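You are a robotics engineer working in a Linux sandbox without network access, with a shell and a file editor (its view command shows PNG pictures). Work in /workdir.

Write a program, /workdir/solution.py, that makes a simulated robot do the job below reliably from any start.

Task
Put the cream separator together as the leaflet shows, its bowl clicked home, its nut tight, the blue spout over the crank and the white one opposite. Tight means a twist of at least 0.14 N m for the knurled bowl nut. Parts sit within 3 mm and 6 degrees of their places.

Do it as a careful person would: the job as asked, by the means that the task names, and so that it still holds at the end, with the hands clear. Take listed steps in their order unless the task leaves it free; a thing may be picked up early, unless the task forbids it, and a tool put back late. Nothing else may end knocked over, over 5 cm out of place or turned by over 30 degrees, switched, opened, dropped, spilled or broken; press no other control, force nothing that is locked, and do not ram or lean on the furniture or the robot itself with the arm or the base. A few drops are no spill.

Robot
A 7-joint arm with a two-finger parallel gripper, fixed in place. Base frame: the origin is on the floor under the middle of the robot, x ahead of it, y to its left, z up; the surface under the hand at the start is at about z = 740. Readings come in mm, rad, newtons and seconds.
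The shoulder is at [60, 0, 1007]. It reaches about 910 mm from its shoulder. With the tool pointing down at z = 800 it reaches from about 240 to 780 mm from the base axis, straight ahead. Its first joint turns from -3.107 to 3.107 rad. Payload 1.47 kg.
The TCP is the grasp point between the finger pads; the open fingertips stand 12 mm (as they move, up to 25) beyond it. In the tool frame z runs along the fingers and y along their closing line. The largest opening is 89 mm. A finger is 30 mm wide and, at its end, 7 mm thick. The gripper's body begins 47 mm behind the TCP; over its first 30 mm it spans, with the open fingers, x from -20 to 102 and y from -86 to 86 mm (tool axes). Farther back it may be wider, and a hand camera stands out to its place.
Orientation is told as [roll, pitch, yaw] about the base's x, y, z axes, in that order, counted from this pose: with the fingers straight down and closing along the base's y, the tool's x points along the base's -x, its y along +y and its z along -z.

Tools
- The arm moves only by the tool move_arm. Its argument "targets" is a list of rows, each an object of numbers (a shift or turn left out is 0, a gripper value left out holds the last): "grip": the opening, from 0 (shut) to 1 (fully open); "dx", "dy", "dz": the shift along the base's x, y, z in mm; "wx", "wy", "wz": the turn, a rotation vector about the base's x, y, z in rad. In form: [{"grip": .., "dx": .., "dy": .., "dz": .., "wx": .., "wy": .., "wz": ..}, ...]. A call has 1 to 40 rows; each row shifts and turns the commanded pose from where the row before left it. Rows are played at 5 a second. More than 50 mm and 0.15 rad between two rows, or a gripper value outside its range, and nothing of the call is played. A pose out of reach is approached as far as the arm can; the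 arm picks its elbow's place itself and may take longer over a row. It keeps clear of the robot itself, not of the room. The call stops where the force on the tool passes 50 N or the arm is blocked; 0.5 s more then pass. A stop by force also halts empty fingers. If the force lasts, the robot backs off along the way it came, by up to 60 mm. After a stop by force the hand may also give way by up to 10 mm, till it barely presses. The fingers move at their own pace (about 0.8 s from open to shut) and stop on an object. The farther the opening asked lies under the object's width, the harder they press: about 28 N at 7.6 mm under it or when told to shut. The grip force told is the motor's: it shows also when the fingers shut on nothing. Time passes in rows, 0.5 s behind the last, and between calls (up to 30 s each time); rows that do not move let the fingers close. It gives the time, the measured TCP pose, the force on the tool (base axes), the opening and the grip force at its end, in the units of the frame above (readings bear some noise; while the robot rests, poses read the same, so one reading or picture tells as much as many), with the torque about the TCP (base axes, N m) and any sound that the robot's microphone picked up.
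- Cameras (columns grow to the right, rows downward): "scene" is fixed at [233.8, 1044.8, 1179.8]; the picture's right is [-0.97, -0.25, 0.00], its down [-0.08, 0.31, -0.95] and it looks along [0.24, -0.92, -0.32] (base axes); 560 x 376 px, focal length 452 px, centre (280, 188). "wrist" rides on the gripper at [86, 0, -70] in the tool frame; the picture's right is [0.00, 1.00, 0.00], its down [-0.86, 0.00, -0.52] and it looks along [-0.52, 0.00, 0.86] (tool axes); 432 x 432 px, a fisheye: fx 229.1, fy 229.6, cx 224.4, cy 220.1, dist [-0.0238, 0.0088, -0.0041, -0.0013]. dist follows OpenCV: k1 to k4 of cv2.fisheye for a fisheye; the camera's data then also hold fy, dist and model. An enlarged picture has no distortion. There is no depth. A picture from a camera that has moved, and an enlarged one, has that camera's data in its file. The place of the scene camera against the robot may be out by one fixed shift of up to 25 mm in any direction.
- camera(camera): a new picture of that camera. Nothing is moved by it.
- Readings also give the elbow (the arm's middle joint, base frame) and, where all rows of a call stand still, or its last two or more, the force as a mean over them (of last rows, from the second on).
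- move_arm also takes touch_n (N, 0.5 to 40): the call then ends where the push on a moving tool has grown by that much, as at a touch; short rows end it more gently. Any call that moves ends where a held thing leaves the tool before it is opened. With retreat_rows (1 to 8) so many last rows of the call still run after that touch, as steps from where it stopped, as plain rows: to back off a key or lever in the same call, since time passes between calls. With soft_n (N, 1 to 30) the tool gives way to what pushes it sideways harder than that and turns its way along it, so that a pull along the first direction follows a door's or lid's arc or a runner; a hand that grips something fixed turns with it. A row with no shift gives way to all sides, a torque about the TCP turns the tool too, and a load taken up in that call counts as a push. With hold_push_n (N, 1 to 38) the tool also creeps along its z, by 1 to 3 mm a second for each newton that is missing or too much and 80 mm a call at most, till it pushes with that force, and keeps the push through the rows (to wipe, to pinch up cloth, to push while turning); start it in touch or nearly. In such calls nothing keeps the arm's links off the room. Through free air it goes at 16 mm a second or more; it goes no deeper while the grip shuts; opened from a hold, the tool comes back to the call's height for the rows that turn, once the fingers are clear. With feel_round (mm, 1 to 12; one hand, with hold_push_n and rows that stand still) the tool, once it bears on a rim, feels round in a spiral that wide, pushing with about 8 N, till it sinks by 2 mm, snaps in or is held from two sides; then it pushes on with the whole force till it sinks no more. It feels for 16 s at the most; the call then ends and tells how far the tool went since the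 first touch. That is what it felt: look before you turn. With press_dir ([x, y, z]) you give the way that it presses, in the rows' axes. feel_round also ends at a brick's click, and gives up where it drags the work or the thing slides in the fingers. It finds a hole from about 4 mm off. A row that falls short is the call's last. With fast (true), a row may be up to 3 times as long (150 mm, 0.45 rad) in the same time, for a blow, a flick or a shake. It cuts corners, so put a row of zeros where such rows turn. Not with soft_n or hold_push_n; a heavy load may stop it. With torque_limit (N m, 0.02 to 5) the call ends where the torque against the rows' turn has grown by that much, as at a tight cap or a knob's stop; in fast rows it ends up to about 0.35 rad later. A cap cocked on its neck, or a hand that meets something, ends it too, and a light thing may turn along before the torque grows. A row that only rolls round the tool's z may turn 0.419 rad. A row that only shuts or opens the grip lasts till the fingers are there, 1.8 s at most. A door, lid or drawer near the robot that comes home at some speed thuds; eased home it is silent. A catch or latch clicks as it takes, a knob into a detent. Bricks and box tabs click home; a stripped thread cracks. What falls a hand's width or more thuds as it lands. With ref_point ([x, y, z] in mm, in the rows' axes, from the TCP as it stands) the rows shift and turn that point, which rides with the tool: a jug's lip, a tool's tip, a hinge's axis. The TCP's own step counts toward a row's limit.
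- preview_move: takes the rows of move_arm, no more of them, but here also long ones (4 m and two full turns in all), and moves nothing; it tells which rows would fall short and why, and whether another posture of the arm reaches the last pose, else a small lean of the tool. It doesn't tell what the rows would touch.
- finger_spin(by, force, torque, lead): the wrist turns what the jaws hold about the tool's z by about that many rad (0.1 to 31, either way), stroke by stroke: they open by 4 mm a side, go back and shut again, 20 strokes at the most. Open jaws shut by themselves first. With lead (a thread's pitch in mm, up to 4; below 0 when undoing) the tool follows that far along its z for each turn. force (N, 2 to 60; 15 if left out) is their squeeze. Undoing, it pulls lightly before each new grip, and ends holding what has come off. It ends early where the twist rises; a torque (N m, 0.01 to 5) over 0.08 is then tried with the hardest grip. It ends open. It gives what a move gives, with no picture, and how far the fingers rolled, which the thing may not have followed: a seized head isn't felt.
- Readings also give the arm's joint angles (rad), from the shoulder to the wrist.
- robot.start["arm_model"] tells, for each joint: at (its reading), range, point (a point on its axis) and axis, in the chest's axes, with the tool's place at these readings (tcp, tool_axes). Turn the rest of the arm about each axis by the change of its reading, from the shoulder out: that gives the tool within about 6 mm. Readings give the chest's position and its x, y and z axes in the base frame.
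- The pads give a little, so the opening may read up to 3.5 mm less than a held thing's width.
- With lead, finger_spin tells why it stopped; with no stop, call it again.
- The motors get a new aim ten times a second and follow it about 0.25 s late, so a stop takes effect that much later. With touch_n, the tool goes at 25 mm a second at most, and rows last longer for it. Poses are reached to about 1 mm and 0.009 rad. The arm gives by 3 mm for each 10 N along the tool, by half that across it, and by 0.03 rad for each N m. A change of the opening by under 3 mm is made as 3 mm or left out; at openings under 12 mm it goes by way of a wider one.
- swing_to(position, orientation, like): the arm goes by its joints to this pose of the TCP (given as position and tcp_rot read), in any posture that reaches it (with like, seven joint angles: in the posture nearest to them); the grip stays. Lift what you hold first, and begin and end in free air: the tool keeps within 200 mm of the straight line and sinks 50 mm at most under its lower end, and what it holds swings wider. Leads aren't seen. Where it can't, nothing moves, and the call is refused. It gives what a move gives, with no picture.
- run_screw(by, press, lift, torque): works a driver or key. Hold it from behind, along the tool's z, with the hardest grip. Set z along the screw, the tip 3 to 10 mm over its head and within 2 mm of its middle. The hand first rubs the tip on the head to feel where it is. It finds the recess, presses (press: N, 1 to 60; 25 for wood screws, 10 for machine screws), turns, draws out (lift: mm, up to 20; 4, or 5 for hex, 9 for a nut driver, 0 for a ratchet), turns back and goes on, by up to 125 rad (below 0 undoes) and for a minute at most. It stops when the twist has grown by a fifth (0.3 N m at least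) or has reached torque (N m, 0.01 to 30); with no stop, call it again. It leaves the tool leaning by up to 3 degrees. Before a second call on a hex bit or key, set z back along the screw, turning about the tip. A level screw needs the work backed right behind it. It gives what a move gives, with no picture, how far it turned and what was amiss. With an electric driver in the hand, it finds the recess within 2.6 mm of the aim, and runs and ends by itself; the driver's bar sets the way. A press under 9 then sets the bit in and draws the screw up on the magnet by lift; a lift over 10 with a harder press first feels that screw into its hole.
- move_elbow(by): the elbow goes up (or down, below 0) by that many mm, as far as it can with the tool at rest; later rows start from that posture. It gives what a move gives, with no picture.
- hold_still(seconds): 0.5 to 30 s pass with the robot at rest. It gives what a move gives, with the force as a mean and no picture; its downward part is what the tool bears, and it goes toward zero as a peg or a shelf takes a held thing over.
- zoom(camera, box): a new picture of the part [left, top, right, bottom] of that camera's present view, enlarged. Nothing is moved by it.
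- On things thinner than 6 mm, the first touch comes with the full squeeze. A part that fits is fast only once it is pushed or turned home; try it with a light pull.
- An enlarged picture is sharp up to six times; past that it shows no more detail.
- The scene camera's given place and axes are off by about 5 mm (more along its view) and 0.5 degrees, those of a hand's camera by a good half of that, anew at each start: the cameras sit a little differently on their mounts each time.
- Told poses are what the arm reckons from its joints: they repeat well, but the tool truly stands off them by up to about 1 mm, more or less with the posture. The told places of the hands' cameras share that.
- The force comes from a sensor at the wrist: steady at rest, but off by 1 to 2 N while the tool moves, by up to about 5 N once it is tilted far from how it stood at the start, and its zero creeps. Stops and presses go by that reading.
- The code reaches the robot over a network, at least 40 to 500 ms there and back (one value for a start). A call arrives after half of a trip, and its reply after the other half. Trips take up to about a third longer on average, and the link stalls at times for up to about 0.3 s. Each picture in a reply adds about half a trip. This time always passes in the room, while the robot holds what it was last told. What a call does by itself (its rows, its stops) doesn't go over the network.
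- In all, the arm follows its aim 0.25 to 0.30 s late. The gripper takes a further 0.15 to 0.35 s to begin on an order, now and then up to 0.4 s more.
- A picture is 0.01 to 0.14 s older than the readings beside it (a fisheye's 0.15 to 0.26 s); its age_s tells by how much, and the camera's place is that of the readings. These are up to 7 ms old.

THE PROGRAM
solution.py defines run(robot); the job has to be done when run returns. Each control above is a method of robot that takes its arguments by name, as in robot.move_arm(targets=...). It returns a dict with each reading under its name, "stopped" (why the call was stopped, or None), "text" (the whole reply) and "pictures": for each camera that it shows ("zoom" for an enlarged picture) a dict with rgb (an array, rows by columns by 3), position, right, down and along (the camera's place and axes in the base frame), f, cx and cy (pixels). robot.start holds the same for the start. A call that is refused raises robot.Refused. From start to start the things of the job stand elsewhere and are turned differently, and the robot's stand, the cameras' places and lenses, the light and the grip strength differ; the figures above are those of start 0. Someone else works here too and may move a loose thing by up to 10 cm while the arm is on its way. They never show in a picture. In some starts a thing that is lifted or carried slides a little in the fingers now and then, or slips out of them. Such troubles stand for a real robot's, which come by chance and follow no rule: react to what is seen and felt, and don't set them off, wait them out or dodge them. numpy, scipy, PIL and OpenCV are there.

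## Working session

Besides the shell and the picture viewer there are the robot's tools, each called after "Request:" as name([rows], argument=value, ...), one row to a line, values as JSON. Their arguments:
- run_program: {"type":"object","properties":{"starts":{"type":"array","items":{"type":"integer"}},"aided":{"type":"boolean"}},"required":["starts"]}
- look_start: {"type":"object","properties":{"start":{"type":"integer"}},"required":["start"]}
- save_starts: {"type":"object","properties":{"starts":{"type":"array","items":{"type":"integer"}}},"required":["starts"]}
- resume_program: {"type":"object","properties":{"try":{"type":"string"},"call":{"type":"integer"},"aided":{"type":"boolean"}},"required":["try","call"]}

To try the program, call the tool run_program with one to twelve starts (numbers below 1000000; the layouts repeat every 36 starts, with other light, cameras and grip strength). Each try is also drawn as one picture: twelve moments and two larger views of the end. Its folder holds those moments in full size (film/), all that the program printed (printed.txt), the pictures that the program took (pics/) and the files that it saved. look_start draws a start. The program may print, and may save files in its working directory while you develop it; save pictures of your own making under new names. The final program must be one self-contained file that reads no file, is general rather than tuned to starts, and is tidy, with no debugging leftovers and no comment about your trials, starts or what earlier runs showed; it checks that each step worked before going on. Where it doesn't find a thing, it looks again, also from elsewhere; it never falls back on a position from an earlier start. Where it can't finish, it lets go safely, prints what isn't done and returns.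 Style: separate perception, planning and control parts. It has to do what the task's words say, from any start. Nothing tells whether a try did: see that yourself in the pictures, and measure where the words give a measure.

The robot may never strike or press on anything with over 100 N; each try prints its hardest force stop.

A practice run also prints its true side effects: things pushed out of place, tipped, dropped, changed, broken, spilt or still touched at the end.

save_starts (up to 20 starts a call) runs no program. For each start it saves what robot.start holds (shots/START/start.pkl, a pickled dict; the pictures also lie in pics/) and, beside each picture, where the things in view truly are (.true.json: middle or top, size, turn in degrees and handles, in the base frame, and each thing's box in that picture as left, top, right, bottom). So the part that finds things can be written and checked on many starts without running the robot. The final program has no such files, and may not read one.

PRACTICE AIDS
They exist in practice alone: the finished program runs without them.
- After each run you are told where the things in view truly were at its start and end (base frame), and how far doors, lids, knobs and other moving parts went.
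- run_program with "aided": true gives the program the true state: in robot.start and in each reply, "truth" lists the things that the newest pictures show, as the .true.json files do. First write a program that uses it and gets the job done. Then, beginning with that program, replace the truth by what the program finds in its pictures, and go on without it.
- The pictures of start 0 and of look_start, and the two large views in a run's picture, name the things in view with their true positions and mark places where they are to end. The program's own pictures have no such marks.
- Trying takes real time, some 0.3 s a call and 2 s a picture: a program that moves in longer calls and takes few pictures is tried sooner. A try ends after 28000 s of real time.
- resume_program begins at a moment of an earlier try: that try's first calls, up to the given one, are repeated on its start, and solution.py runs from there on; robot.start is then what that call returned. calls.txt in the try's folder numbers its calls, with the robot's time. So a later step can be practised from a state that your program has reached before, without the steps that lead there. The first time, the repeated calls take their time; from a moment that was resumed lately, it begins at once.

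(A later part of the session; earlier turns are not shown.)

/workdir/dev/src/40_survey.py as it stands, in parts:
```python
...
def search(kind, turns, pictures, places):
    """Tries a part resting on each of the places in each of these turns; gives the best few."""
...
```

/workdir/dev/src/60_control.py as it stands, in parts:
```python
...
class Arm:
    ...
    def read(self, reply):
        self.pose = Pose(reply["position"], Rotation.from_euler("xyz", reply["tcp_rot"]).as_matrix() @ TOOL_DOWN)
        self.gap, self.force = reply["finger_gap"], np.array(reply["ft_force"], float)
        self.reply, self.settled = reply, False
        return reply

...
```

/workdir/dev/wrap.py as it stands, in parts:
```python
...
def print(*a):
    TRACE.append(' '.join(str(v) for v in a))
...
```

Request:
run_program(starts=[44,45,46,47,48,49])

```text
start 44: the program ran to its end; ended at 1516 s after 736 calls; force stops 0; side effects: none; picture: runs/062_start44/film.png
truly, at the start (base frame, mm): bowl ring middle [346.0, 328.0, 753.0], turned -86.0 degrees; disc carrier middle [362.0, 27.0, 762.0], turned -60.0 degrees; separator disc middle [500.0, 463.0, 771.0], turned -91.0 degrees; separator disc middle [499.0, 393.0, 771.0], turned -91.0 degrees; separator disc middle [497.0, 324.0, 771.0], turned -91.0 degrees; separator disc middle [495.0, 254.0, 771.0], turned -91.0 degrees; separator disc middle [584.0, 461.0, 771.0], turned -91.0 degrees; separator disc middle [583.0, 391.0, 771.0], turned -91.0 degrees; separator disc middle [581.0, 321.0, 771.0], turned -91.0 degrees; top disc middle [579.0, 252.0, 777.0], turned -91.0 degrees; bowl hood middle [387.0, 574.0, 768.0], turned 32.0 degrees; skim milk spout middle [419.0, -160.0, 764.0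], turned 11.0 degrees; cream spout middle [376.0, -358.0, 756.0], turned 83.0 degrees; float chamber middle [628.0, -162.0, 763.0], turned 5.0 degrees; milk float middle [728.0, 289.0, 750.0], turned -43.0 degrees; milk tank middle [554.0, -404.0, 784.0], turned -8.0 degrees
truly, at the end (base frame, mm): skim milk spout middle [533.0, 84.0, 892.0], turned -92.0 degrees; cream spout middle [530.0, 15.0, 922.0], turned -91.0 degrees; float chamber middle [530.0, 50.0, 955.0], turned 28.0 degrees; milk tank middle [530.0, 50.0, 1015.0], turned 39.0 degrees; tap plug middle [530.0, 50.0, 1035.0], turned 3.0 degrees; separator crank middle [530.0, -42.0, 774.0], turned to 0.0 degrees (shut 0.0, open 360.0)
truly, parts that move: separator crank turns from 0 (shut) to 360 (open) degrees: 0 at the start, 0 to 0 on the way, 0 at the end
! INJECTED base [355.9, 176.5, 921.8]
! LOST base [355.9 176.5 921.8] ['set_on', 'lower_onto', 'bring_over', 'travel', 'check_hold'] call 49
! SLID ring d [-1.26 -0.44 -1.55] w [ 3.63  1.05 -0.41] share 0.90 world [331.82 326.92 812.03] tilt 13.7 yaw 0.9
! INJECTED disc [495.4, 254.1, 939.0]
! LOST disc [495.4 254.1 939. ] ['set_on', 'lower_onto', 'bring_over', 'travel', 'check_hold'] call 178
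! INJECTED hood [389.3, 473.3, 1011.6]
! LOST hood [ 389.3  473.3 1011.6] ['set_on', 'lower_onto', 'bring_over', 'travel', 'check_hold'] call 426
! INJECTED tank [602.7, -345.1, 883.1]
! LOST tank [ 602.7 -345.1  883.1] ['set_on', 'pick_up', 'shift', 'move', 'check_hold'] call 612
! INJECTED plug [453.0, 64.1, 1206.9]
! LOST plug [ 453.    64.1 1206.9] ['set_on', 'lower_onto', 'bring_over', 'travel', 'check_hold'] call 664
! OFF plug [ 2.05 -8.71 -0.15] tilt 15.0 yaw 0.1 share 0.35
! OFF plug [-0.72 -0.69  0.73] tilt 0.5 yaw -0.0 share 0.00
! done

start 45: the program ran to its end; ended at 919 s after 533 calls; force stops 0; side effects: none; picture: runs/062_start45/film.png
truly, at the start (base frame, mm): bowl ring middle [363.0, 318.0, 753.0], turned -115.0 degrees; disc carrier middle [706.0, 464.0, 762.0], turned 91.0 degrees; separator disc middle [534.0, 541.0, 771.0], turned -102.0 degrees; separator disc middle [519.0, 473.0, 771.0], turned -102.0 degrees; separator disc middle [505.0, 404.0, 771.0], turned -102.0 degrees; separator disc middle [490.0, 336.0, 771.0], turned -102.0 degrees; separator disc middle [616.0, 524.0, 771.0], turned -102.0 degrees; separator disc middle [601.0, 456.0, 771.0], turned -102.0 degrees; separator disc middle [587.0, 387.0, 771.0], turned -102.0 degrees; top disc middle [572.0, 319.0, 777.0], turned -102.0 degrees; bowl hood middle [335.0, 484.0, 768.0], turned -93.0 degrees; skim milk spout middle [419.0, -110.0, 764.0], turned -77.0 degrees; cream spout middle [433.0, -393.0, 756.0], turned 56.0 degrees; float chamber middle [595.0, -125.0, 763.0], turned -21.0 degrees; milk float middle [724.0, 367.0, 750.0], turned -171.0 degrees; milk tank middle [689.0, -372.0, 784.0], turned -94.0 degrees
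truly, at the end (base frame, mm): bowl ring middle [530.0, 99.0, 874.0], turned -169.0 degrees; top disc middle [530.0, 100.0, 913.0], turned -136.0 degrees; bowl hood middle [394.0, 433.0, 771.0], turned 142.0 degrees; skim milk spout middle [419.0, -110.0, 764.0], turned -77.0 degrees; cream spout middle [433.0, -393.0, 756.0], turned 56.0 degrees; float chamber middle [595.0, -125.0, 763.0], turned -21.0 degrees; milk float middle [724.0, 367.0, 750.0], turned -171.0 degrees; milk tank middle [689.0, -372.0, 784.0], turned -94.0 degrees; tap plug middle [558.0, 250.0, 804.0], turned -102.0 degrees; bowl bottom middle [530.0, 100.0, 904.0], turned 143.0 degrees; knurled bowl nut middle [403.0, 672.0, 747.0], turned -133.0 degrees; disc holder middle [546.0, 396.0, 760.0], turned -102.0 degrees; ring holder middle [362.0, 320.0, 747.0], turned -117.0 degrees
! INJECTED base [364.7, 95.4, 922.6]
! LOST base [364.7  95.4 922.6] ['set_on', 'lower_onto', 'bring_over', 'travel', 'check_hold'] call 49
! SLID ring d [ 0.22 -1.03 -2.07] w [ 3.5  -0.89  0.33] share 0.92 world [347.94 326.26 812.69] tilt 13.3 yaw 0.8
! INJECTED disc [489.4, 336.6, 939.1]
! LOST disc [489.4 336.6 939.1] ['set_on', 'lower_onto', 'bring_over', 'travel', 'check_hold'] call 169
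! INJECTED hood [366.5, 421.3, 1011.3]
! LOST hood [ 366.5  421.3 1011.3] ['set_on', 'lower_onto', 'bring_over', 'travel', 'check_hold'] call 401
! LOST hood [425.26 405.7  778.65] ['set_on', 'pick_up', 'hover_over', 'see'] call 410
! LOST hood [404.01 441.59 797.92] ['set_on', 'pick_up', 'hover_over', 'see'] call 476
! FAILED hood <run_path>.Trouble: the hood is not to be seen where the hand can get at it call 533

start 46: the program ran to its end; ended at 839 s after 475 calls; force stops 0; side effects: none; picture: runs/062_start46/film.png
truly, at the start (base frame, mm): bowl ring middle [474.0, 202.0, 753.0], turned -108.0 degrees; disc carrier middle [531.0, -7.0, 762.0], turned -93.0 degrees; separator disc middle [607.0, 428.0, 771.0], turned -90.0 degrees; separator disc middle [607.0, 358.0, 771.0], turned -90.0 degrees; separator disc middle [608.0, 288.0, 771.0], turned -90.0 degrees; separator disc middle [608.0, 218.0, 771.0], turned -90.0 degrees; separator disc middle [691.0, 428.0, 771.0], turned -90.0 degrees; separator disc middle [691.0, 358.0, 771.0], turned -90.0 degrees; separator disc middle [692.0, 288.0, 771.0], turned -90.0 degrees; top disc middle [692.0, 218.0, 777.0], turned -90.0 degrees; bowl hood middle [473.0, 427.0, 768.0], turned 162.0 degrees; skim milk spout middle [605.0, -268.0, 764.0], turned 5.0 degrees; cream spout middle [536.0, -463.0, 756.0], turned -178.0 degrees; float chamber middle [776.0, -110.0, 763.0], turned -75.0 degrees; milk float middle [820.0, 128.0, 750.0], turned -3.0 degrees; milk tank middle [760.0, -526.0, 784.0], turned 100.0 degrees
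truly, at the end (base frame, mm): bowl ring middle [630.0, -51.0, 874.0], turned 178.0 degrees; disc carrier middle [630.0, -50.0, 899.0], turned -126.0 degrees; separator disc middle [607.0, 428.0, 771.0], turned -90.0 degrees; separator disc middle [607.0, 358.0, 771.0], turned -90.0 degrees; separator disc middle [608.0, 288.0, 771.0], turned -90.0 degrees; separator disc middle [421.0, -57.0, 746.0], turned -155.0 degrees; separator disc middle [691.0, 428.0, 771.0], turned -90.0 degrees; separator disc middle [691.0, 358.0, 771.0], turned -90.0 degrees; separator disc middle [692.0, 288.0, 771.0], turned -90.0 degrees; top disc middle [692.0, 218.0, 777.0], turned -90.0 degrees; bowl hood middle [473.0, 427.0, 768.0], turned 162.0 degrees; skim milk spout middle [605.0, -268.0, 764.0], turned 5.0 degrees; cream spout middle [536.0, -463.0, 756.0], turned -178.0 degrees; float chamber middle [776.0, -110.0, 763.0], turned -75.0 degrees; milk float middle [820.0, 128.0, 750.0], turned -3.0 degrees; milk tank middle [760.0, -526.0, 784.0], turned 100.0 degrees
! INJECTED base [473.0, -119.1, 922.7]
! LOST base [ 473.  -119.1  922.7] ['set_on', 'lower_onto', 'bring_over', 'travel', 'check_hold'] call 49
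! SLID ring d [-0.29 -0.57 -0.51] w [ 5.47 -0.28  0.08] share 0.94 world [459.31 207.45 812.06] tilt 11.5 yaw 0.8
! INJECTED disc [607.7, 217.7, 939.1]
! LOST disc [607.7 217.7 939.1] ['set_on', 'lower_onto', 'bring_over', 'travel', 'check_hold'] call 172
! LOST disc [529.22 215.87 751.43] ['set_on', 'pick_up', 'hover_over', 'see'] call 187
! LOST disc [460.34 -24.13 766.17] ['set_on', 'lower_onto', 'target_on'] call 214
! LOST disc [422.13 -64.75 732.49] ['set_on', 'pick_up', 'hover_over', 'go_over'] call 224
! SLID disc d [-0.31 -0.36  0.05] w [ 7.84 -0.12 -3.66] share 0.93 world [422.12 -64.45 813.02] tilt 179.2 yaw 8.7
! LOST disc [460.37 -24.15 766.22] ['set_on', 'lower_onto', 'target_on'] call 269
! LOST disc [460.33 -24.11 766.21] ['set_on', 'lower_onto', 'target_on'] call 314
! LOST disc [460.32 -24.11 766.16] ['set_on', 'lower_onto', 'target_on'] call 359
! LOST disc [460.39 -24.14 766.32] ['set_on', 'lower_onto', 'target_on'] call 404
! LOST disc [460.43 -24.08 766.62] ['set_on', 'lower_onto', 'target_on'] call 449
! FAILED disc <run_path>.Trouble: the disc could not be put in its place call 475

start 47: the program ran to its end; ended at 1915 s after 900 calls; force stops 0; side effects: sep hood on the floor; picture: runs/062_start47/film.png
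truly, at the start (base frame, mm): bowl ring middle [444.0, 185.0, 753.0], turned -107.0 degrees; disc carrier middle [797.0, 250.0, 762.0], turned -179.0 degrees; separator disc middle [629.0, 348.0, 771.0], turned -97.0 degrees; separator disc middle [620.0, 278.0, 771.0], turned -97.0 degrees; separator disc middle [612.0, 209.0, 771.0], turned -97.0 degrees; separator disc middle [604.0, 139.0, 771.0], turned -97.0 degrees; separator disc middle [712.0, 338.0, 771.0], turned -97.0 degrees; separator disc middle [704.0, 269.0, 771.0], turned -97.0 degrees; separator disc middle [696.0, 199.0, 771.0], turned -97.0 degrees; top disc middle [687.0, 129.0, 777.0], turned -97.0 degrees; bowl hood middle [480.0, 299.0, 768.0], turned -74.0 degrees; skim milk spout middle [448.0, -131.0, 764.0], turned -62.0 degrees; cream spout middle [450.0, -393.0, 756.0], turned -115.0 degrees; float chamber middle [661.0, -284.0, 763.0], turned -66.0 degrees; milk float middle [770.0, -75.0, 750.0], turned 9.0 degrees; milk tank middle [678.0, -477.0, 784.0], turned -106.0 degrees
truly, at the end (base frame, mm): bowl ring middle [629.0, -100.0, 874.0], turned 169.0 degrees; separator disc middle [631.0, -101.0, 897.0], turned -150.0 degrees; separator disc middle [630.0, -101.0, 892.0], turned -146.0 degrees; separator disc middle [630.0, -101.0, 894.0], turned -156.0 degrees; top disc middle [630.0, -101.0, 913.0], turned -162.0 degrees; bowl hood middle [240.0, 143.0, 34.0], turned 146.0 degrees; skim milk spout middle [448.0, -131.0, 764.0], turned -62.0 degrees; cream spout middle [450.0, -393.0, 756.0], turned -115.0 degrees; float chamber middle [661.0, -284.0, 763.0], turned -66.0 degrees; milk float middle [770.0, -75.0, 750.0], turned 9.0 degrees; milk tank middle [678.0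, -477.0, 784.0], turned -106.0 degrees; tap plug middle [684.0, 61.0, 804.0], turned -96.0 degrees; bowl bottom middle [630.0, -100.0, 904.0], turned 141.0 degrees; knurled bowl nut middle [647.0, 488.0, 747.0], turned 30.0 degrees
! INJECTED base [488.2, 60.2, 922.1]
! LOST base [488.2  60.2 922.1] ['set_on', 'lower_onto', 'bring_over', 'travel', 'check_hold'] call 49
! INJECTED disc [604.3, 139.1, 939.6]
! LOST disc [604.3 139.1 939.6] ['set_on', 'lower_onto', 'bring_over', 'travel', 'check_hold'] call 178
! LOST disc [594.48 145.71 767.39] ['set_on', 'pick_up', 'reach_round'] call 192
! SLID disc d [ 3.93  0.1  -0.37] w [-4.95  9.13  0.06] share 0.87 world [595.42 141.87 828.57] tilt 36.9 yaw 5.6
! INJECTED hood [504.1, 233.2, 1011.6]
! LOST hood [ 504.1  233.2 1011.6] ['set_on', 'lower_onto', 'bring_over', 'travel', 'check_hold'] call 434
! LOST hood [921.74 356.77 773.05] ['set_on', 'pick_up', 'hover_over', 'go_over'] call 494
! LOST hood [919.77 412.14 772.8 ] ['set_on', 'pick_up', 'hover_over', 'go_over'] call 502
! LOST hood [905.28 388.83 774.15] ['set_on', 'pick_up', 'hover_over', 'go_over'] call 558
! LOST hood [934.22 317.31 773.65] ['set_on', 'pick_up', 'hover_over', 'go_over'] call 615
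! LOST hood [929.17 380.49 749.74] ['set_on', 'pick_up', 'hover_over', 'go_over'] call 672
! LOST hood [953.75 369.8  777.56] ['set_on', 'pick_up', 'hover_over', 'go_over'] call 729
! LOST hood [916.39 356.43 776.  ] ['set_on', 'pick_up', 'hover_over', 'go_over'] call 786
! LOST hood [938.69 363.19 776.73] ['set_on', 'pick_up', 'hover_over', 'go_over'] call 843
! FAILED hood <run_path>.Trouble: the hood could not be put in its place call 900

start 48: the program ran to its end; ended at 1312 s after 771 calls; force stops 0; side effects: sep tap is still touched; picture: runs/062_start48/film.png
truly, at the start (base frame, mm): bowl ring middle [394.0, 124.0, 753.0], turned -85.0 degrees; disc carrier middle [772.0, 236.0, 762.0], turned -56.0 degrees; separator disc middle [571.0, 407.0, 771.0], turned -95.0 degrees; separator disc middle [565.0, 337.0, 771.0], turned -95.0 degrees; separator disc middle [560.0, 267.0, 771.0], turned -95.0 degrees; separator disc middle [554.0, 197.0, 771.0], turned -95.0 degrees; separator disc middle [654.0, 400.0, 771.0], turned -95.0 degrees; separator disc middle [649.0, 330.0, 771.0], turned -95.0 degrees; separator disc middle [643.0, 260.0, 771.0], turned -95.0 degrees; top disc middle [638.0, 191.0, 777.0], turned -95.0 degrees; bowl hood middle [426.0, 420.0, 768.0], turned -172.0 degrees; skim milk spout middle [516.0, -263.0, 764.0], turned 18.0 degrees; cream spout middle [554.0, -535.0, 756.0], turned 123.0 degrees; float chamber middle [720.0, -179.0, 763.0], turned -128.0 degrees; milk float middle [733.0, 15.0, 750.0], turned -18.0 degrees; milk tank middle [785.0, -490.0, 784.0], turned -30.0 degrees
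truly, at the end (base frame, mm): skim milk spout middle [583.0, -16.0, 892.0], turned -92.0 degrees; cream spout middle [580.0, -84.0, 922.0], turned -92.0 degrees; float chamber middle [581.0, -50.0, 955.0], turned -89.0 degrees; milk tank middle [582.0, -50.0, 1015.0], turned 39.0 degrees
! INJECTED base [435.8, 3.1, 921.8]
! LOST base [435.8   3.1 921.8] ['set_on', 'lower_onto', 'bring_over', 'travel', 'check_hold'] call 49
! LOST ring [391.68 150.49 752.55] ['set_on', 'pick_up', 'reach_round'] call 133
! LOST ring [391.59 150.47 750.99] ['set_on', 'pick_up', 'reach_round'] call 147
! INJECTED disc [553.0, 197.3, 939.0]
! LOST disc [553.  197.3 939. ] ['set_on', 'lower_onto', 'bring_over', 'travel', 'check_hold'] call 224
! INJECTED hood [447.2, 353.2, 1012.3]
! LOST hood [ 447.2  353.2 1012.3] ['set_on', 'lower_onto', 'bring_over', 'travel', 'check_hold'] call 463
! SLID white spout d [-1.03 -2.53 -1.48] w [-0.01 -0.53 -0.  ] share 0.76 world [ 550.75 -252.39  799.81] tilt 0.6 yaw -161.5
! SLID white spout d [-0.25 -1.26  3.77] w [2.09 0.37 0.03] share 0.79 world [578.3  -51.52 958.61] tilt 2.3 yaw 88.9
! INJECTED tank [708.1, -496.4, 890.2]
! LOST tank [ 708.1 -496.4  890.2] ['set_on', 'pick_up', 'shift', 'move', 'check_hold'] call 655
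! SLID tank d [-5.78 -2.51 -4.6 ] w [ 1.82 -0.09 -0.22] share 0.84 world [ 770.49 -481.78  802.81] tilt 1.9 yaw 1.0
! INJECTED plug [513.2, 25.7, 1206.1]
! LOST plug [ 513.2   25.7 1206.1] ['set_on', 'lower_onto', 'bring_over', 'travel', 'check_hold'] call 703
! OFF plug [-5.76  0.41  3.48] tilt 5.6 yaw 0.0 share 0.39
! OFF plug [0.06 0.64 0.71] tilt 0.5 yaw -0.0 share 0.00
! FAILED plug <run_path>.Trouble: the plug is not to be seen where the hand can get at it call 771

start 49: the program ran to its end; ended at 1624 s after 882 calls; force stops 0; side effects: none; picture: runs/062_start49/film.png
truly, at the start (base frame, mm): bowl ring middle [324.0, 192.0, 753.0], turned -102.0 degrees; disc carrier middle [565.0, -123.0, 768.0], turned -144.0 degrees; separator disc middle [438.0, 381.0, 771.0], turned -78.0 degrees; separator disc middle [452.0, 313.0, 771.0], turned -78.0 degrees; separator disc middle [466.0, 244.0, 771.0], turned -78.0 degrees; separator disc middle [480.0, 175.0, 771.0], turned -78.0 degrees; separator disc middle [521.0, 398.0, 771.0], turned -78.0 degrees; separator disc middle [535.0, 329.0, 771.0], turned -78.0 degrees; separator disc middle [549.0, 261.0, 771.0], turned -78.0 degrees; top disc middle [563.0, 192.0, 777.0], turned -78.0 degrees; bowl hood middle [316.0, 344.0, 768.0], turned 127.0 degrees; skim milk spout middle [378.0, -230.0, 764.0], turned -41.0 degrees; cream spout middle [390.0, -482.0, 756.0], turned -8.0 degrees; float chamber middle [614.0, -326.0, 763.0], turned -102.0 degrees; milk float middle [745.0, 197.0, 750.0], turned 113.0 degrees; milk tank middle [624.0, -535.0, 784.0], turned -52.0 degrees
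truly, at the end (base frame, mm): skim milk spout middle [482.0, -15.0, 892.0], turned -90.0 degrees; cream spout middle [480.0, -84.0, 922.0], turned -89.0 degrees; float chamber middle [480.0, -51.0, 955.0], turned -78.0 degrees; milk tank middle [480.0, -50.0, 1015.0], turned -57.0 degrees; tap plug middle [548.0, 26.0, 749.0], turned -103.0 degrees
! INJECTED base [320.7, 0.5, 922.6]
! LOST base [320.7   0.5 922.6] ['set_on', 'lower_onto', 'bring_over', 'travel', 'check_hold'] call 49
! SLID base d [ 0.08 -0.58 24.54] w [-0.02 -0.14 -0.09] share 0.83 world [318.98   5.34 775.59] tilt 0.2 yaw 0.1
! SLID ring d [-1.02 -1.57 -0.89] w [ 4.2  -0.26  0.1 ] share 0.88 world [309.71 195.31 811.6 ] tilt 12.8 yaw 1.0
! INJECTED disc [480.6, 174.3, 939.2]
! LOST disc [480.6 174.3 939.2] ['set_on', 'lower_onto', 'bring_over', 'travel', 'check_hold'] call 174
! INJECTED hood [343.0, 279.2, 1011.7]
! LOST hood [ 343.   279.2 1011.7] ['set_on', 'lower_onto', 'bring_over', 'travel', 'check_hold'] call 408
! LOST white spout [ 457.3 -264.8  862.7] ['set_on', 'pick_up', 'shift', 'move', 'check_hold'] call 487
! SLID white spout d [ 0.17 -2.7  -1.53] w [ 0.12 -0.54  0.  ] share 0.77 world [ 433.77 -253.51  800.97] tilt 0.6 yaw 153.5
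! LOST white spout [ 461.2 -297.4 1040.8] ['set_on', 'lower_onto', 'bring_over', 'travel', 'check_hold'] call 505
! SLID white spout d [-1.08 -2.31 -1.08] w [ 0.45 -0.53  0.  ] share 0.76 world [ 459.39 -272.1   799.84] tilt 0.7 yaw 163.1
! INJECTED tank [547.4, -541.2, 882.8]
! LOST tank [ 547.4 -541.2  882.8] ['set_on', 'pick_up', 'shift', 'move', 'check_hold'] call 626
! INJECTED plug [494.7, 38.0, 1205.1]
! LOST plug [ 494.7   38.  1205.1] ['set_on', 'lower_onto', 'bring_over', 'travel', 'check_hold'] call 676
! OFF plug [-9.38  7.01  5.16] tilt 12.0 yaw 0.6 share 0.34
! OFF plug [ 0.98  0.11 -0.71] tilt 0.8 yaw -0.0 share 0.24
! LOST plug [497.96  41.83 740.91] ['set_on', 'pick_up', 'hover_over', 'go_over'] call 687
! OFF plug [-6.2   1.69  7.05] tilt 15.0 yaw 0.8 share 0.36
! OFF plug [-0.51  0.14 -0.24] tilt 0.5 yaw 0.0 share 0.00
! LOST plug [497.18  42.84 740.42] ['set_on', 'pick_up', 'hover_over', 'go_over'] call 697
! OFF plug [-3.66 -3.27 -2.07] tilt 12.6 yaw -0.2 share 0.35
! OFF plug [-3.19  3.2  12.78] tilt 13.3 yaw 0.9 share 0.24
! LOST plug [582.84  15.57 746.98] ['set_on', 'pick_up', 'hover_over', 'go_over'] call 758
! OFF plug [ 0.1  -0.34 -0.49] tilt 1.0 yaw 0.0 share 0.00
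! OFF plug [-7.82  7.25 -0.74] tilt 12.3 yaw 0.6 share 0.23
! LOST plug [595.82   1.17 741.22] ['set_on', 'pick_up', 'hover_over', 'go_over'] call 820
! OFF plug [ 0.16  0.05 -0.74] tilt 0.5 yaw -0.0 share 0.00
! OFF plug [-0.05 -0.14 -0.19] tilt 0.4 yaw 0.0 share 0.00
! FAILED plug <run_path>.Trouble: the plug is not to be seen where the hand can get at it call 882
```

```bash
cd /workdir; awk '/===== 13/,/===== 14/' runs/062_start49/trace.txt | cut -c1-250 | head -75
```

```text
===== 13 white spout
GRASP white spout Grasp heading 1.36 (out -0.64) tip 0.00 side -1
 #478 swing {} t890 [456.4, -265.2, 1005.7] F [-0.3, -0.7, 0.1] T [0.12, -0.05, 0.01] gap 51.7 0.1 
 #479 move_ {'d': [0.0, 0.0, 0.0], 'g': 13.0} t892 [456.9, -265.1, 1005.4] F [-0.4, -0.6, 0.1] T [0.09, -0.07, 0.02] gap 13.6 0.1 mean force: [-0.23, -0.61, 0.15]
 #480 move_ {'d': [0.0, 0.0, -138.4]} t893 [456.6, -265.4, 866.6] F [0.0, -1.0, 0.4] T [0.14, -0.03, 0.03] gap 13.6 0.0 
 #481 picture 131
SEE white spout [ 403.73 -253.78  740.  ] tilt 0.0 yaw 138.5 moved [0.73 0.22 0.  ] share 0.84
 #482 move_ {'d': [0.7, 0.2, -43.0]} t896 [457.1, -265.1, 823.6] F [-0.3, -0.9, 0.4] T [0.12, -0.06, 0.01] gap 13.6 0.1 
 #483 move_ {'touch_n': 4, 'd': [0.0, 0.0, -20.9]} t897 [457.7, -264.6, 803.1] F [-0.4, -0.3, 0.3] T [0.05, -0.07, 0.01] gap 13.6 0.1 
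 #484 picture 132
SEE white spout [ 403.58 -253.71  740.  ] tilt 0.0 yaw 138.5 moved [-0.16  0.07  0.  ] share 0.73
 #485 move_ {'d': [0.0, 0.0, 0.0], 'g': 0.0} t900 [457.7, -264.8, 802.6] F [-0.6, -0.7, 0.0] T [0.09, -0.08, 0.03] gap 5.6 27.2 mean force: [-0.45, -0.78, 0.47]
 #486 move_ {'touch_n': 15, 'd': [0.0, 0.0, 25.0]} t902 [457.6, -264.9, 827.7] F [-0.1, -1.0, -1.5] T [0.12, -0.1, 0.02] gap 5.6 27.1 
 #487 move_ {'d': [0.0, 0.0, 35.0]} t903 [457.3, -264.8, 862.7] F [-0.2, -0.8, 0.1] T [0.12, -0.03, 0.01] gap 0.0 20.4 stopped in row 1: the held thing left the tool; the commanded pose is now the measured one
! LOST white spout [ 457.3 -264.8  862.7] ['set_on', 'pick_up', 'shift', 'move', 'check_hold'] call 487
 #488 move_ {'d': [0.0, 0.0, 132.6]} t904 [457.2, -264.9, 996.0] F [-0.2, -1.2, 0.2] T [0.18, -0.03, 0.02] gap 0.0 19.4 
 #489 swing {} t907 [377.1, -260.6, 1059.8] F [-0.1, -1.0, 0.7] T [0.15, -0.01, 0.05] gap 0.0 20.7 
 #490 move_ {'d': [0.0, 0.0, 0.0], 'g': 88.8} t909 [377.2, -260.5, 1060.0] F [-0.1, -1.1, 1.0] T [0.17, 0.0, 0.05] gap 88.7 0.1 mean force: [0.01, -0.89, 0.97]
 #491 picture 133
 #492 swing {} t912 [421.6, -192.5, 1060.0] F [-0.1, -0.9, 1.3] T [0.14, 0.01, 0.05] gap 88.7 0.1 
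 #493 picture 134
SURVEY {'white spout': 1} -> white spout [ 432 -251    0] t0 0.58
GRASP white spout Grasp heading -2.59 (out -0.59) tip 0.00 side 1
 #494 swing {} t921 [460.7, -297.3, 995.1] F [0.0, -1.0, 0.4] T [0.15, -0.01, 0.02] gap 88.7 0.0 
 #495 move_ {'d': [0.0, 0.0, 0.0], 'g': 13.0} t923 [460.7, -297.4, 995.0] F [-0.2, -1.2, 0.4] T [0.18, -0.04, 0.02] gap 13.6 0.1 mean force: [-0.13, -0.98, 0.47]
 #496 move_ {'d': [0.0, 0.0, -128.2]} t924 [460.1, -297.2, 867.4] F [0.1, -0.9, 0.7] T [0.14, 0.02, 0.02] gap 13.6 0.1 
 #497 picture 135
SEE white spout [ 432.73 -251.16  740.  ] tilt 0.0 yaw 153.5 moved [ 0.73 -0.16  0.  ] share 0.86
 #498 move_ {'d': [0.7, -0.2, -43.0]} t927 [461.1, -297.5, 824.4] F [-0.1, -1.2, 0.5] T [0.18, -0.01, 0.02] gap 13.6 0.1 
 #499 move_ {'touch_n': 4, 'd': [0.0, 0.0, -20.9]} t928 [461.5, -297.7, 803.1] F [0.0, -1.2, 0.2] T [0.14, -0.08, 0.01] gap 13.6 0.0 
 #500 picture 136
SEE white spout [ 432.53 -250.77  740.  ] tilt 0.0 yaw 153.5 moved [-0.2   0.39  0.  ] share 0.70
 #501 move_ {'d': [0.0, 0.0, 0.0], 'g': 0.0} t931 [461.2, -297.6, 802.9] F [-0.1, -0.4, 0.3] T [0.12, 0.01, -0.01] gap 5.3 26.7 mean force: [-0.1, -0.69, 0.26]
 #502 move_ {'touch_n': 15, 'd': [0.0, 0.0, 25.0]} t933 [460.8, -297.8, 828.0] F [-0.3, -0.8, -1.1] T [0.06, -0.11, 0.01] gap 5.3 27.1 
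 #503 move_ {'d': [0.0, 0.0, 35.0]} t934 [460.9, -296.7, 862.3] F [-0.2, -0.7, -1.0] T [0.03, -0.09, 0.02] gap 5.3 27.3 
 #504 picture 137
! SLID white spout d [ 0.17 -2.7  -1.53] w [ 0.12 -0.54  0.  ] share 0.77 world [ 433.77 -253.51  800.97] tilt 0.6 yaw 153.5
 #505 move_ {'d': [0.0, 0.0, 182.0]} t936 [461.2, -297.4, 1040.8] F [-0.4, -0.4, 0.8] T [0.08, -0.05, 0.02] gap 0.0 23.0 heard: thud | stopped in row 5: the held thing left the tool; the commanded pose is now the measured one
! LOST white spout [ 461.2 -297.4 1040.8] ['set_on', 'lower_onto', 'bring_over', 'travel', 'check_hold'] call 505
 #506 swing {} t940 [363.2, -275.8, 1059.6] F [-0.2, -1.2, 1.4] T [0.19, 0.0, 0.05] gap 0.0 22.3 
 #507 move_ {'d': [0.0, 0.0, 0.0], 'g': 88.8} t942 [363.3, -275.8, 1059.6] F [-0.3, -1.2, 1.3] T [0.19, -0.02, 0.05] gap 88.7 0.0 mean force: [-0.35, -1.11, 1.29]
 #508 picture 138
 #509 swing {} t944 [411.9, -210.8, 1059.4] F [0.1, -1.0, 1.4] T [0.14, 0.05, 0.04] gap 88.7 0.0 
 #510 picture 139
SURVEY {'white spout': 1} -> white spout [ 458 -271    0] t0 0.64
GRASP white spout Grasp heading -2.35 (out -0.60) tip 0.00 side 1
 #511 swing {} t953 [496.3, -309.6, 995.3] F [0.0, -1.0, 0.1] T [0.14, -0.01, 0.02] gap 88.7 0.1 
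 #512 move_ {'d': [0.0, 0.0, 0.0], 'g': 13.0} t955 [496.3, -310.1, 995.5] F [-0.2, -0.9, 0.2] T [0.13, -0.03, 0.01] gap 12.8 0.1 mean force: [-0.15, -0.81, 0.15]
 #513 move_ {'d': [0.0, 0.0, -128.2]} t958 [497.2, -308.9, 867.6] F [-0.2, -0.6, 0.0] T [0.07, -0.04, 0.01] gap 12.8 0.1 
 #514 picture 140
SEE white spout [ 457.59 -271.24  740.  ] tilt 0.0 yaw 163.0 moved [-0.41 -0.24  0.  ] share 0.88
 #515 move_ {'d': [-0.4, -0.2, -43.0]} t960 [496.8, -309.4, 824.5] F [-0.2, -1.1, 0.0] T [0.16, -0.04, 0.01] gap 12.8 0.1 
 #516 move_ {'touch_n': 4, 'd': [0.0, 0.0, -20.9]} t962 [496.6, -309.9, 803.0] F [-0.1, -1.1, 0.6] T [0.14, -0.04, 0.01] gap 12.8 0.0 
 #517 picture 141
SEE white spout [ 457.86 -271.5   740.  ] tilt 0.0 yaw 163.0 moved [ 0.27 -0.27  0.  ] share 0.72
 #518 move_ {'d': [0.0, 0.0, 0.0], 'g': 0.0} t964 [496.7, -309.8, 803.1] F [-0.1, -0.6, 0.2] T [0.17, 0.01, -0.02] gap 5.6 26.9 mean force: [-0.21, -0.6, 0.22]
 #519 move_ {'touch_n': 15, 'd': [0.0, 0.0, 25.0]} t966 [496.5, -310.0, 827.9] F [-0.3, -1.2, -1.1] T [0.11, -0.12, 0.01] gap 5.6 27.1 
 #520 move_ {'d': [0.0, 0.0, 35.0]} t968 [496.0, -309.2, 861.7] F [0.0, -0.5, -1.3] T [0.03, -0.08, 0.0] gap 5.6 27.3 
 #521 picture 142
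! SLID white spout d [-1.08 -2.31 -1.08] w [ 0.45 -0.53  0.  ] share 0.76 world [ 459.39 -272.1   799.84] tilt 0.7 yaw 163.1
 #522 move_ {'d': [0.0, 0.0, 182.5]} t971 [496.6, -309.6, 1045.6] F [-0.4, -1.0, -1.3] T [0.08, -0.14, 0.0] gap 5.6 27.6 
 #523 swing {} t977 [454.3, -97.1, 1044.3] F [-0.1, -0.8, -1.4] T [0.04, 0.01, 0.0] gap 5.6 27.0 
 #524 move_ {'d': [0.0, 0.0, -20.0]} t978 [454.6, -97.0, 1023.9] F [-0.5, -0.7, -1.5] T [0.02, -0.04, 0.01] gap 5.6 27.1 
 #525 picture 143
HELD white spout d [ 0.24 -0.91  0.61] w [1.03 0.1  0.01] share 0.77 world [478.61 -51.51 961.75] tilt 1.2 yaw 89.7
 #526 move_ {'d': [0.2, 0.1, 0.4]} t979 [455.1, -97.2, 1024.9] F [-0.2, -0.7, -1.0] T [0.02, -0.04, -0.01] gap 5.6 27.1 
 #527 picture 144
HELD white spout d [-0.03 -0.04  0.04] w [ 0.07 -0.04 -0.  ] share 0.77 world [480.13 -51.42 963.16] tilt 0.4 yaw 89.3
 #528 move_ {'touch_n': 3, 'd': [0.0, 0.0, -80.9]} t984 [454.9, -97.2, 943.0] F [0.1, -0.8, -1.1] T [0.03, 0.04, 0.01] gap 5.6 27.0 
 #529 picture 145
HELD white spout d [ 0.03 -0.18  0.02] w [0.17 0.   0.  ] share 0.69 world [480.16 -51.12 882.09] tilt 0.5 yaw 89.4
 #530 move_ {'d': [0.2, -0.1, 0.7]} t986 [454.9, -97.1, 943.7] F [0.1, -0.8, -1.4] T [0.03, 0.04, 0.01] gap 5.6 26.7 
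 #531 picture 146
HELD white spout d [ 0.03 -0.1  -0.02] w [0.07 0.02 0.  ] share 0.68 world [479.84 -50.87 882.16] tilt 0.2 yaw 89.3
 #532 move_ {'touch_n': 3, 'd': [0.0, 0.0, -18.6]} t989 [455.3, -97.5, 931.0] F [-0.6, -0.7, 0.5] T [0.08, -0.11, 0.01] gap 5.6 26.9 stopped in row 9: TOUCH
```

```bash
cd /workdir; awk '/===== 1 /,/===== 2 /' runs/062_start48/trace.txt | cut -c1-220 | grep -v "picture" | sed -n 12,75p
```

```text
SEE ring [393.59 124.3  752.  ] tilt 0.0 yaw 0.0 moved [0.07 0.14 0.  ] share 0.84
 #98 move_ {'d': [0.1, 0.1, -43.0]} t183 [393.0, 123.8, 785.6] F [0.2, -0.2, 0.2] T [0.03, 0.03, 0.0] gap 84.0 0.1 
 #99 move_ {'touch_n': 4, 'd': [0.0, 0.0, -18.0]} t184 [393.1, 123.9, 768.0] F [0.0, -0.1, -0.2] T [0.01, 0.0, 0.0] gap 84.0 0.0 
SEE ring [393.42 124.18 752.  ] tilt 0.0 yaw 0.0 moved [-0.17 -0.12  0.  ] share 0.75
 #101 move_ {'d': [0.0, 0.0, 0.0], 'g': 66.0} t186 [393.2, 123.9, 768.3] F [0.0, -0.1, 0.0] T [0.01, 0.0, 0.0] gap 70.1 11.1 mean force: [0.02, -0.04, -0.07]
 #102 move_ {'d': [-0.1, 2.4, 3.5]} t188 [393.4, 127.6, 771.4] F [1.3, -0.3, 2.0] T [0.05, -0.01, -0.03] gap 70.1 10.8 
 #103 move_ {'d': [-0.8, 15.5, 0.0]} t189 [391.6, 142.1, 771.0] F [-0.4, -2.0, 4.1] T [0.05, 0.02, 0.0] gap 70.1 11.2 
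 #104 move_ {'d': [0.0, 0.0, 0.0], 'g': 80.0} t192 [392.6, 141.9, 771.3] F [0.0, 0.0, 0.0] T [0.01, 0.01, -0.01] gap 80.3 0.0 mean force: [0.19, -0.07, 0.1]
 #105 move_ {'d': [0.0, 0.0, 40.0]} t192 [392.3, 142.4, 811.2] F [0.3, 0.1, -0.2] T [-0.02, 0.04, -0.01] gap 80.3 0.1 
TIPPED [391.41 139.88 752.6 ] tilt 0.2 yaw -0.0 moved [-2.01 15.7   0.6 ] share 0.95
GRASP ring Grasp heading 0.40 (out 0.40) tip 0.00 side 0
 #107 move_ {'d': [0.0, 0.0, 191.4]} t195 [392.2, 142.1, 1001.9] F [0.2, -0.2, -0.4] T [0.03, 0.05, -0.02] gap 80.3 0.1 
 #108 swing {} t196 [391.8, 140.1, 996.1] F [0.1, 0.0, 0.1] T [0.0, 0.02, -0.01] gap 80.3 0.0 
 #109 move_ {'d': [0.0, 0.0, 0.0], 'g': 84.0} t198 [391.7, 140.2, 996.1] F [0.1, 0.0, -0.1] T [0.01, 0.03, 0.0] gap 84.5 0.0 mean force: [0.17, -0.03, 0.03]
 #110 move_ {'d': [0.0, 0.0, -166.8]} t200 [391.8, 140.1, 828.8] F [0.1, -0.1, -0.2] T [0.01, 0.03, 0.0] gap 84.5 0.0 
SEE ring [391.75 139.94 752.6 ] tilt 0.2 yaw -0.0 moved [0.34 0.06 0.  ] share 0.95
RIB 50
GRASP ring Grasp heading 6.37 (out 0.40) tip 0.00 side 0
 #112 move_ {'d': [0.0, 0.0, 166.6]} t202 [391.4, 139.7, 995.2] F [0.2, -0.1, 0.0] T [0.01, 0.03, 0.0] gap 84.5 0.1 
 #113 swing {} t203 [391.9, 140.2, 995.3] F [0.0, -0.1, 0.2] T [0.0, 0.0, 0.0] gap 84.5 0.1 
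 #114 move_ {'d': [0.0, 0.0, -166.6]} t205 [391.6, 140.3, 829.5] F [0.2, -0.2, 0.1] T [0.03, 0.04, 0.0] gap 84.5 0.1 
SEE ring [391.56 140.14 752.6 ] tilt 0.2 yaw -0.0 moved [-0.19  0.2   0.  ] share 0.96
 #116 move_ {'d': [-0.3, 0.1, -43.0]} t206 [391.1, 140.1, 786.0] F [-0.1, -0.4, 0.1] T [0.06, -0.01, 0.0] gap 84.5 0.1 
 #117 move_ {'touch_n': 4, 'd': [-0.0, -0.1, -18.0]} t208 [391.1, 140.2, 768.2] F [0.0, -0.1, 0.2] T [0.02, 0.0, 0.0] gap 84.5 0.1 
SEE ring [391.51 139.92 752.6 ] tilt 0.2 yaw -0.0 moved [-0.05 -0.22  0.  ] share 0.95
 #119 move_ {'d': [0.0, 0.0, 0.0], 'g': 66.0} t210 [391.1, 140.2, 768.4] F [0.2, -0.4, 0.1] T [0.05, 0.04, 0.0] gap 70.1 10.9 mean force: [0.03, -0.17, 0.22]
 #120 move_ {'d': [-0.2, 2.4, 3.4]} t210 [392.3, 142.2, 771.9] F [0.0, -0.2, 0.0] T [0.03, 0.01, -0.01] gap 69.6 9.3 
 #121 move_ {'d': [-1.4, 15.4, -0.0]} t212 [390.5, 158.2, 771.7] F [0.0, 0.0, 0.3] T [-0.03, 0.01, 0.0] gap 65.6 0.0 stopped in row 4: the held thing left the tool; the commanded pose is now the measured one
 #122 move_ {'d': [0.0, 0.0, 0.0], 'g': 80.0} t213 [390.4, 158.3, 771.6] F [0.1, 0.2, 0.2] T [-0.01, 0.02, -0.01] gap 80.3 0.2 mean force: [0.05, 0.04, 0.25]
 #123 move_ {'d': [0.0, 0.0, 40.0]} t214 [389.9, 158.0, 812.2] F [0.1, 0.1, 0.2] T [-0.02, 0.04, -0.01] gap 80.3 0.1 
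TIPPED [391.63 150.71 752.36] tilt 9.1 yaw 0.6 moved [ 0.12 10.79 -0.24] share 0.95
GRASP ring FlatGrasp heading 0.07 (out 0.43) tip 0.00 side 1
 #125 move_ {'d': [0.0, 0.0, 192.1]} t217 [389.9, 158.1, 1003.4] F [0.1, -0.2, 0.0] T [0.02, 0.03, 0.0] gap 80.3 0.1 
 #126 swing {} t218 [389.8, 181.6, 997.2] F [0.2, -0.5, 0.0] T [0.06, 0.05, 0.0] gap 80.3 0.1 
 #127 move_ {'d': [0.0, 0.0, 0.0], 'g': 17.5} t219 [389.9, 181.4, 997.2] F [0.2, -0.3, 0.1] T [0.04, 0.04, 0.0] gap 17.6 0.1 mean force: [0.13, -0.25, 0.14]
 #128 move_ {'d': [0.0, 0.0, -167.4]} t221 [388.8, 181.2, 829.2] F [0.1, -0.1, 0.0] T [0.02, 0.03, 0.0] gap 17.6 0.1 
SEE ring [391.68 150.49 752.55] tilt 9.1 yaw 0.6 moved [ 0.05 -0.23  0.2 ] share 0.95
 #130 move_ {'d': [0.0, -0.2, -42.8]} t223 [389.6, 180.9, 786.8] F [0.5, -0.1, 0.3] T [0.03, 0.06, 0.0] gap 17.6 0.0 
 #131 move_ {'touch_n': 4, 'd': [0.0, 0.0, -15.0]} t224 [389.7, 181.1, 779.4] F [0.0, -0.1, 1.0] T [0.0, 0.04, -0.01] gap 17.6 0.0 stopped in row 4: TOUCH
SEE ring [391.77 150.64 750.99] tilt 15.9 yaw 0.4 moved [ 0.09  0.15 -1.56] share 0.97
 #133 move_ {'d': [-0.1, -0.0, 50.4]} t226 [389.4, 180.9, 829.8] F [0.1, -0.2, -0.2] T [0.02, 0.03, 0.0] gap 17.6 0.0 
! LOST ring [391.68 150.49 752.55] ['set_on', 'pick_up', 'reach_round'] call 133
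 #134 move_ {'d': [0.0, 0.0, 163.9]} t228 [389.4, 180.7, 993.7] F [0.1, -0.1, 0.0] T [0.02, 0.02, 0.0] gap 17.6 0.1 
 #135 swing {} t229 [448.1, 130.9, 1060.4] F [0.1, 0.0, 0.1] T [0.0, 0.02, 0.0] gap 17.6 0.0 
 #136 move_ {'d': [0.0, 0.0, 0.0], 'g': 88.8} t231 [448.1, 130.8, 1060.4] F [0.3, 0.1, 0.2] T [-0.02, 0.05, 0.0] gap 88.3 0.1 mean force: [0.21, -0.05, 0.08]
 #138 swing {} t233 [414.1, 205.7, 1060.2] F [0.2, -0.2, 0.1] T [0.03, 0.04, 0.0] gap 88.3 0.1 
SURVEY {} -> 
GRASP ring FlatGrasp heading -3.16 (out 0.43) tip 0.00 side -1
 #140 swing {} t237 [392.1, 181.0, 993.7] F [0.0, 0.0, 0.3] T [0.0, 0.01, 0.0] gap 88.3 0.1 
 #141 move_ {'d': [0.0, 0.0, 0.0], 'g': 17.5} t239 [392.1, 181.0, 993.9] F [-0.1, -0.2, 0.1] T [0.03, -0.01, 0.0] gap 17.9 0.1 mean force: [0.02, -0.18, 0.17]
 #142 move_ {'d': [0.0, 0.0, -169.8]} t241 [391.5, 180.8, 824.4] F [0.0, -0.1, 0.2] T [0.01, 0.01, 0.0] gap 17.6 0.1 
SEE ring [391.59 150.47 750.99] tilt 16.2 yaw 0.4 moved [-0.19 -0.17 -0.  ] share 0.95
 #144 move_ {'d': [-0.2, -0.2, -43.2]} t242 [391.4, 180.7, 780.6] F [-0.1, -0.3, 0.0] T [0.04, -0.02, 0.0] gap 17.6 0.0 
 #145 move_ {'touch_n': 4, 'd': [0.0, -0.0, -15.0]} t243 [391.7, 181.2, 779.4] F [0.0, -0.2, 0.8] T [0.02, 0.0, 0.0] gap 17.9 0.0 stopped in row 2: TOUCH
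SEE ring [392.11 150.65 750.78] tilt 16.6 yaw 0.5 moved [ 0.53  0.19 -0.21] share 0.94
 #147 move_ {'d': [-0.0, 0.0, 44.6]} t245 [391.4, 181.1, 823.9] F [-0.1, 0.0, 0.3] T [0.01, 0.0, -0.01] gap 17.9 0.0 
! LOST ring [391.59 150.47 750.99] ['set_on', 'pick_up', 'reach_round'] call 147
 #148 move_ {'d': [0.0, 0.0, 169.7]} t247 [391.5, 180.9, 993.3] F [0.0, -0.1, 0.1] T [0.02, 0.01, 0.0] gap 17.9 0.0 
 #149 swing {} t250 [448.2, 130.7, 1060.2] F [-0.2, 0.0, 0.2] T [0.0, -0.01, 0.0] gap 17.6 0.1 
 #150 move_ {'d': [0.0, 0.0, 0.0], 'g': 88.8} t252 [448.2, 130.7, 1060.3] F [0.0, -0.3, 0.2] T [0.04, 0.01, 0.0] gap 88.8 0.0 mean force: [-0.07, -0.12, 0.25]
 #152 swing {} t254 [414.2, 206.4, 1060.4] F [0.1, 0.3, 0.2] T [-0.03, 0.03, 0.0] gap 88.8 0.1 
SURVEY {} -> 
GRASP ring Grasp heading 0.03 (out 0.43) tip 0.00 side -1
 #154 swing {} t256 [392.8, 113.5, 998.7] F [0.1, -0.8, 0.0] T [0.12, 0.02, -0.01] gap 88.8 0.0 
```

```bash
cd /workdir; python3 - <<'EOF'
import glob,re
for f in sorted(glob.glob('runs/0[4-6]*/trace.txt')):
    L=open(f).read().split('\n'); first=True; out=[]
    for i,l in enumerate(L):
        if l.startswith('GRASP'): first=True
        if l.startswith(('HELD','! SLID')):
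            m=re.search(r'(?:HELD|SLID) (.*) d \[(.*?)\] w \[(.*?)\]',l); d=[float(v) for v in m[2].split()]; w=[float(v) for v in m[3].split()]
            if (abs(d[2])>1.8 or max(map(abs,w))>3) and not (first and m[1] in('ring','tank')): out.append('%s%s dz %.1f w %.0f,%.0f'%(m[1],'(1st)'*first,d[2],w[0],w[1]))
            first=False
    if out: print(f.split('/')[1],'; '.join(out))
EOF
```

```text
040_start6 plug dz 3.4 w 0,1
041_start1 ring dz -1.9 w 2,-1
041_start8 white spout(1st) dz 0.6 w 1,-0; plug(1st) dz 5.6 w 0,4
041_start9 white spout dz 0.6 w -1,0; blue spout(1st) dz 0.0 w -0,0; blue spout dz 0.3 w -0,-0; plug(1st) dz -2.1 w -0,1
056_start14 plug dz 2.3 w 0,-0
058_start40 carrier dz 3.4 w 0,-1; tank dz 2.6 w -0,1
062_start46 disc(1st) dz 0.1 w 8,-0
062_start47 disc(1st) dz -0.4 w -5,9
062_start48 white spout dz 3.8 w 2,0
062_start49 base(1st) dz 24.5 w -0,-0
```

```bash
cd /workdir; awk '/===== 11/,0' runs/062_start45/trace.txt | grep -v "move_\|swing" | cut -c1-200 | awk '!/picture/ || prev!~/picture/ {print} {prev=$0}' | head -50
```

```text
===== 11 hood
GRASP hood Grasp heading 1.55 (out 1.05) tip 0.00 side 0
 #391 picture 103
SEE hood [334.76 484.13 740.  ] tilt 0.0 yaw 0.0 moved [-0.24  0.13  0.  ] share 0.86
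 #394 picture 104
SEE hood [335.07 484.08 740.  ] tilt 0.0 yaw 0.0 moved [ 0.31 -0.05  0.  ] share 0.76
 #398 picture 105
HELD hood d [-0.57 -0.44 -0.47] w [-0.04 -0.14  0.  ] share 0.87 world [334.85 483.86 799.59] tilt 0.1 yaw 0.2
! INJECTED hood [366.5, 421.3, 1011.3]
! LOST hood [ 366.5  421.3 1011.3] ['set_on', 'lower_onto', 'bring_over', 'travel', 'check_hold'] call 401
 #404 picture 106
SURVEY {'hood': 1} -> hood [425 406  39] t96 0.25
GRASP hood FallenGrasp heading -0.66 (out 0.84) tip 0.30 side 0
 #410 picture 108
SEE hood [418.33 415.05 781.69] tilt 97.7 yaw 61.9 moved [-6.93  9.35  3.04] share 0.33
! LOST hood [425.26 405.7  778.65] ['set_on', 'pick_up', 'hover_over', 'see'] call 410
 #414 picture 109
SURVEY {'hood': 1} -> hood [342 472  35] t92 0.17
 #418 picture 111
SURVEY {'hood': 1} -> hood [404 442  57] t177 0.17
 #442 picture 123
SURVEY {'hood': 1} -> hood [404 442  58] t178 0.16
GRASP hood FallenGrasp heading 0.66 (out 0.91) tip 1.08 side 0
 #476 picture 134
SEE hood [394.31 432.45 796.28] tilt 177.6 yaw 0.0 moved [-9.69 -9.14 -1.64] share 0.34
! LOST hood [404.01 441.59 797.92] ['set_on', 'pick_up', 'hover_over', 'see'] call 476
 #480 picture 135
SURVEY {'hood': 1} -> hood [ 724 -157   37] t91 0.15
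 #504 picture 147
SURVEY {'hood': 1} -> 
Traceback (most recent call last):
  File "solution.py", line 1876, in mount
    self.set_on(thing, rest)
    ~~~~~~~~~~~^^^^^^^^^^^^^
  File "solution.py", line 1912, in set_on
    hand.pick_up(thing)
    ~~~~~~~~~~~~^^^^^^^
  File "solution.py", line 1719, in pick_up
    believed, (thing, _) = thing, self.hover_over(thing, grasps_for(self.model, thing), usable)
                                  ~~~~~~~~~~~~~~~^^^^^^^^^^^^^^^^^^^^^^^^^^^^^^^^^^^^^^^^^^^^^^
  File "solution.py", line 1678, in hover_over
    return self.see(thing)
           ~~~~~~~~^^^^^^^
  File "solution.py", line 1637, in see
    raise Lost(thing.pose.p)
<run_path>.Lost: a part has gone astray

During handling of the above exception, another exception occurred:

Traceback (most recent call last):
```

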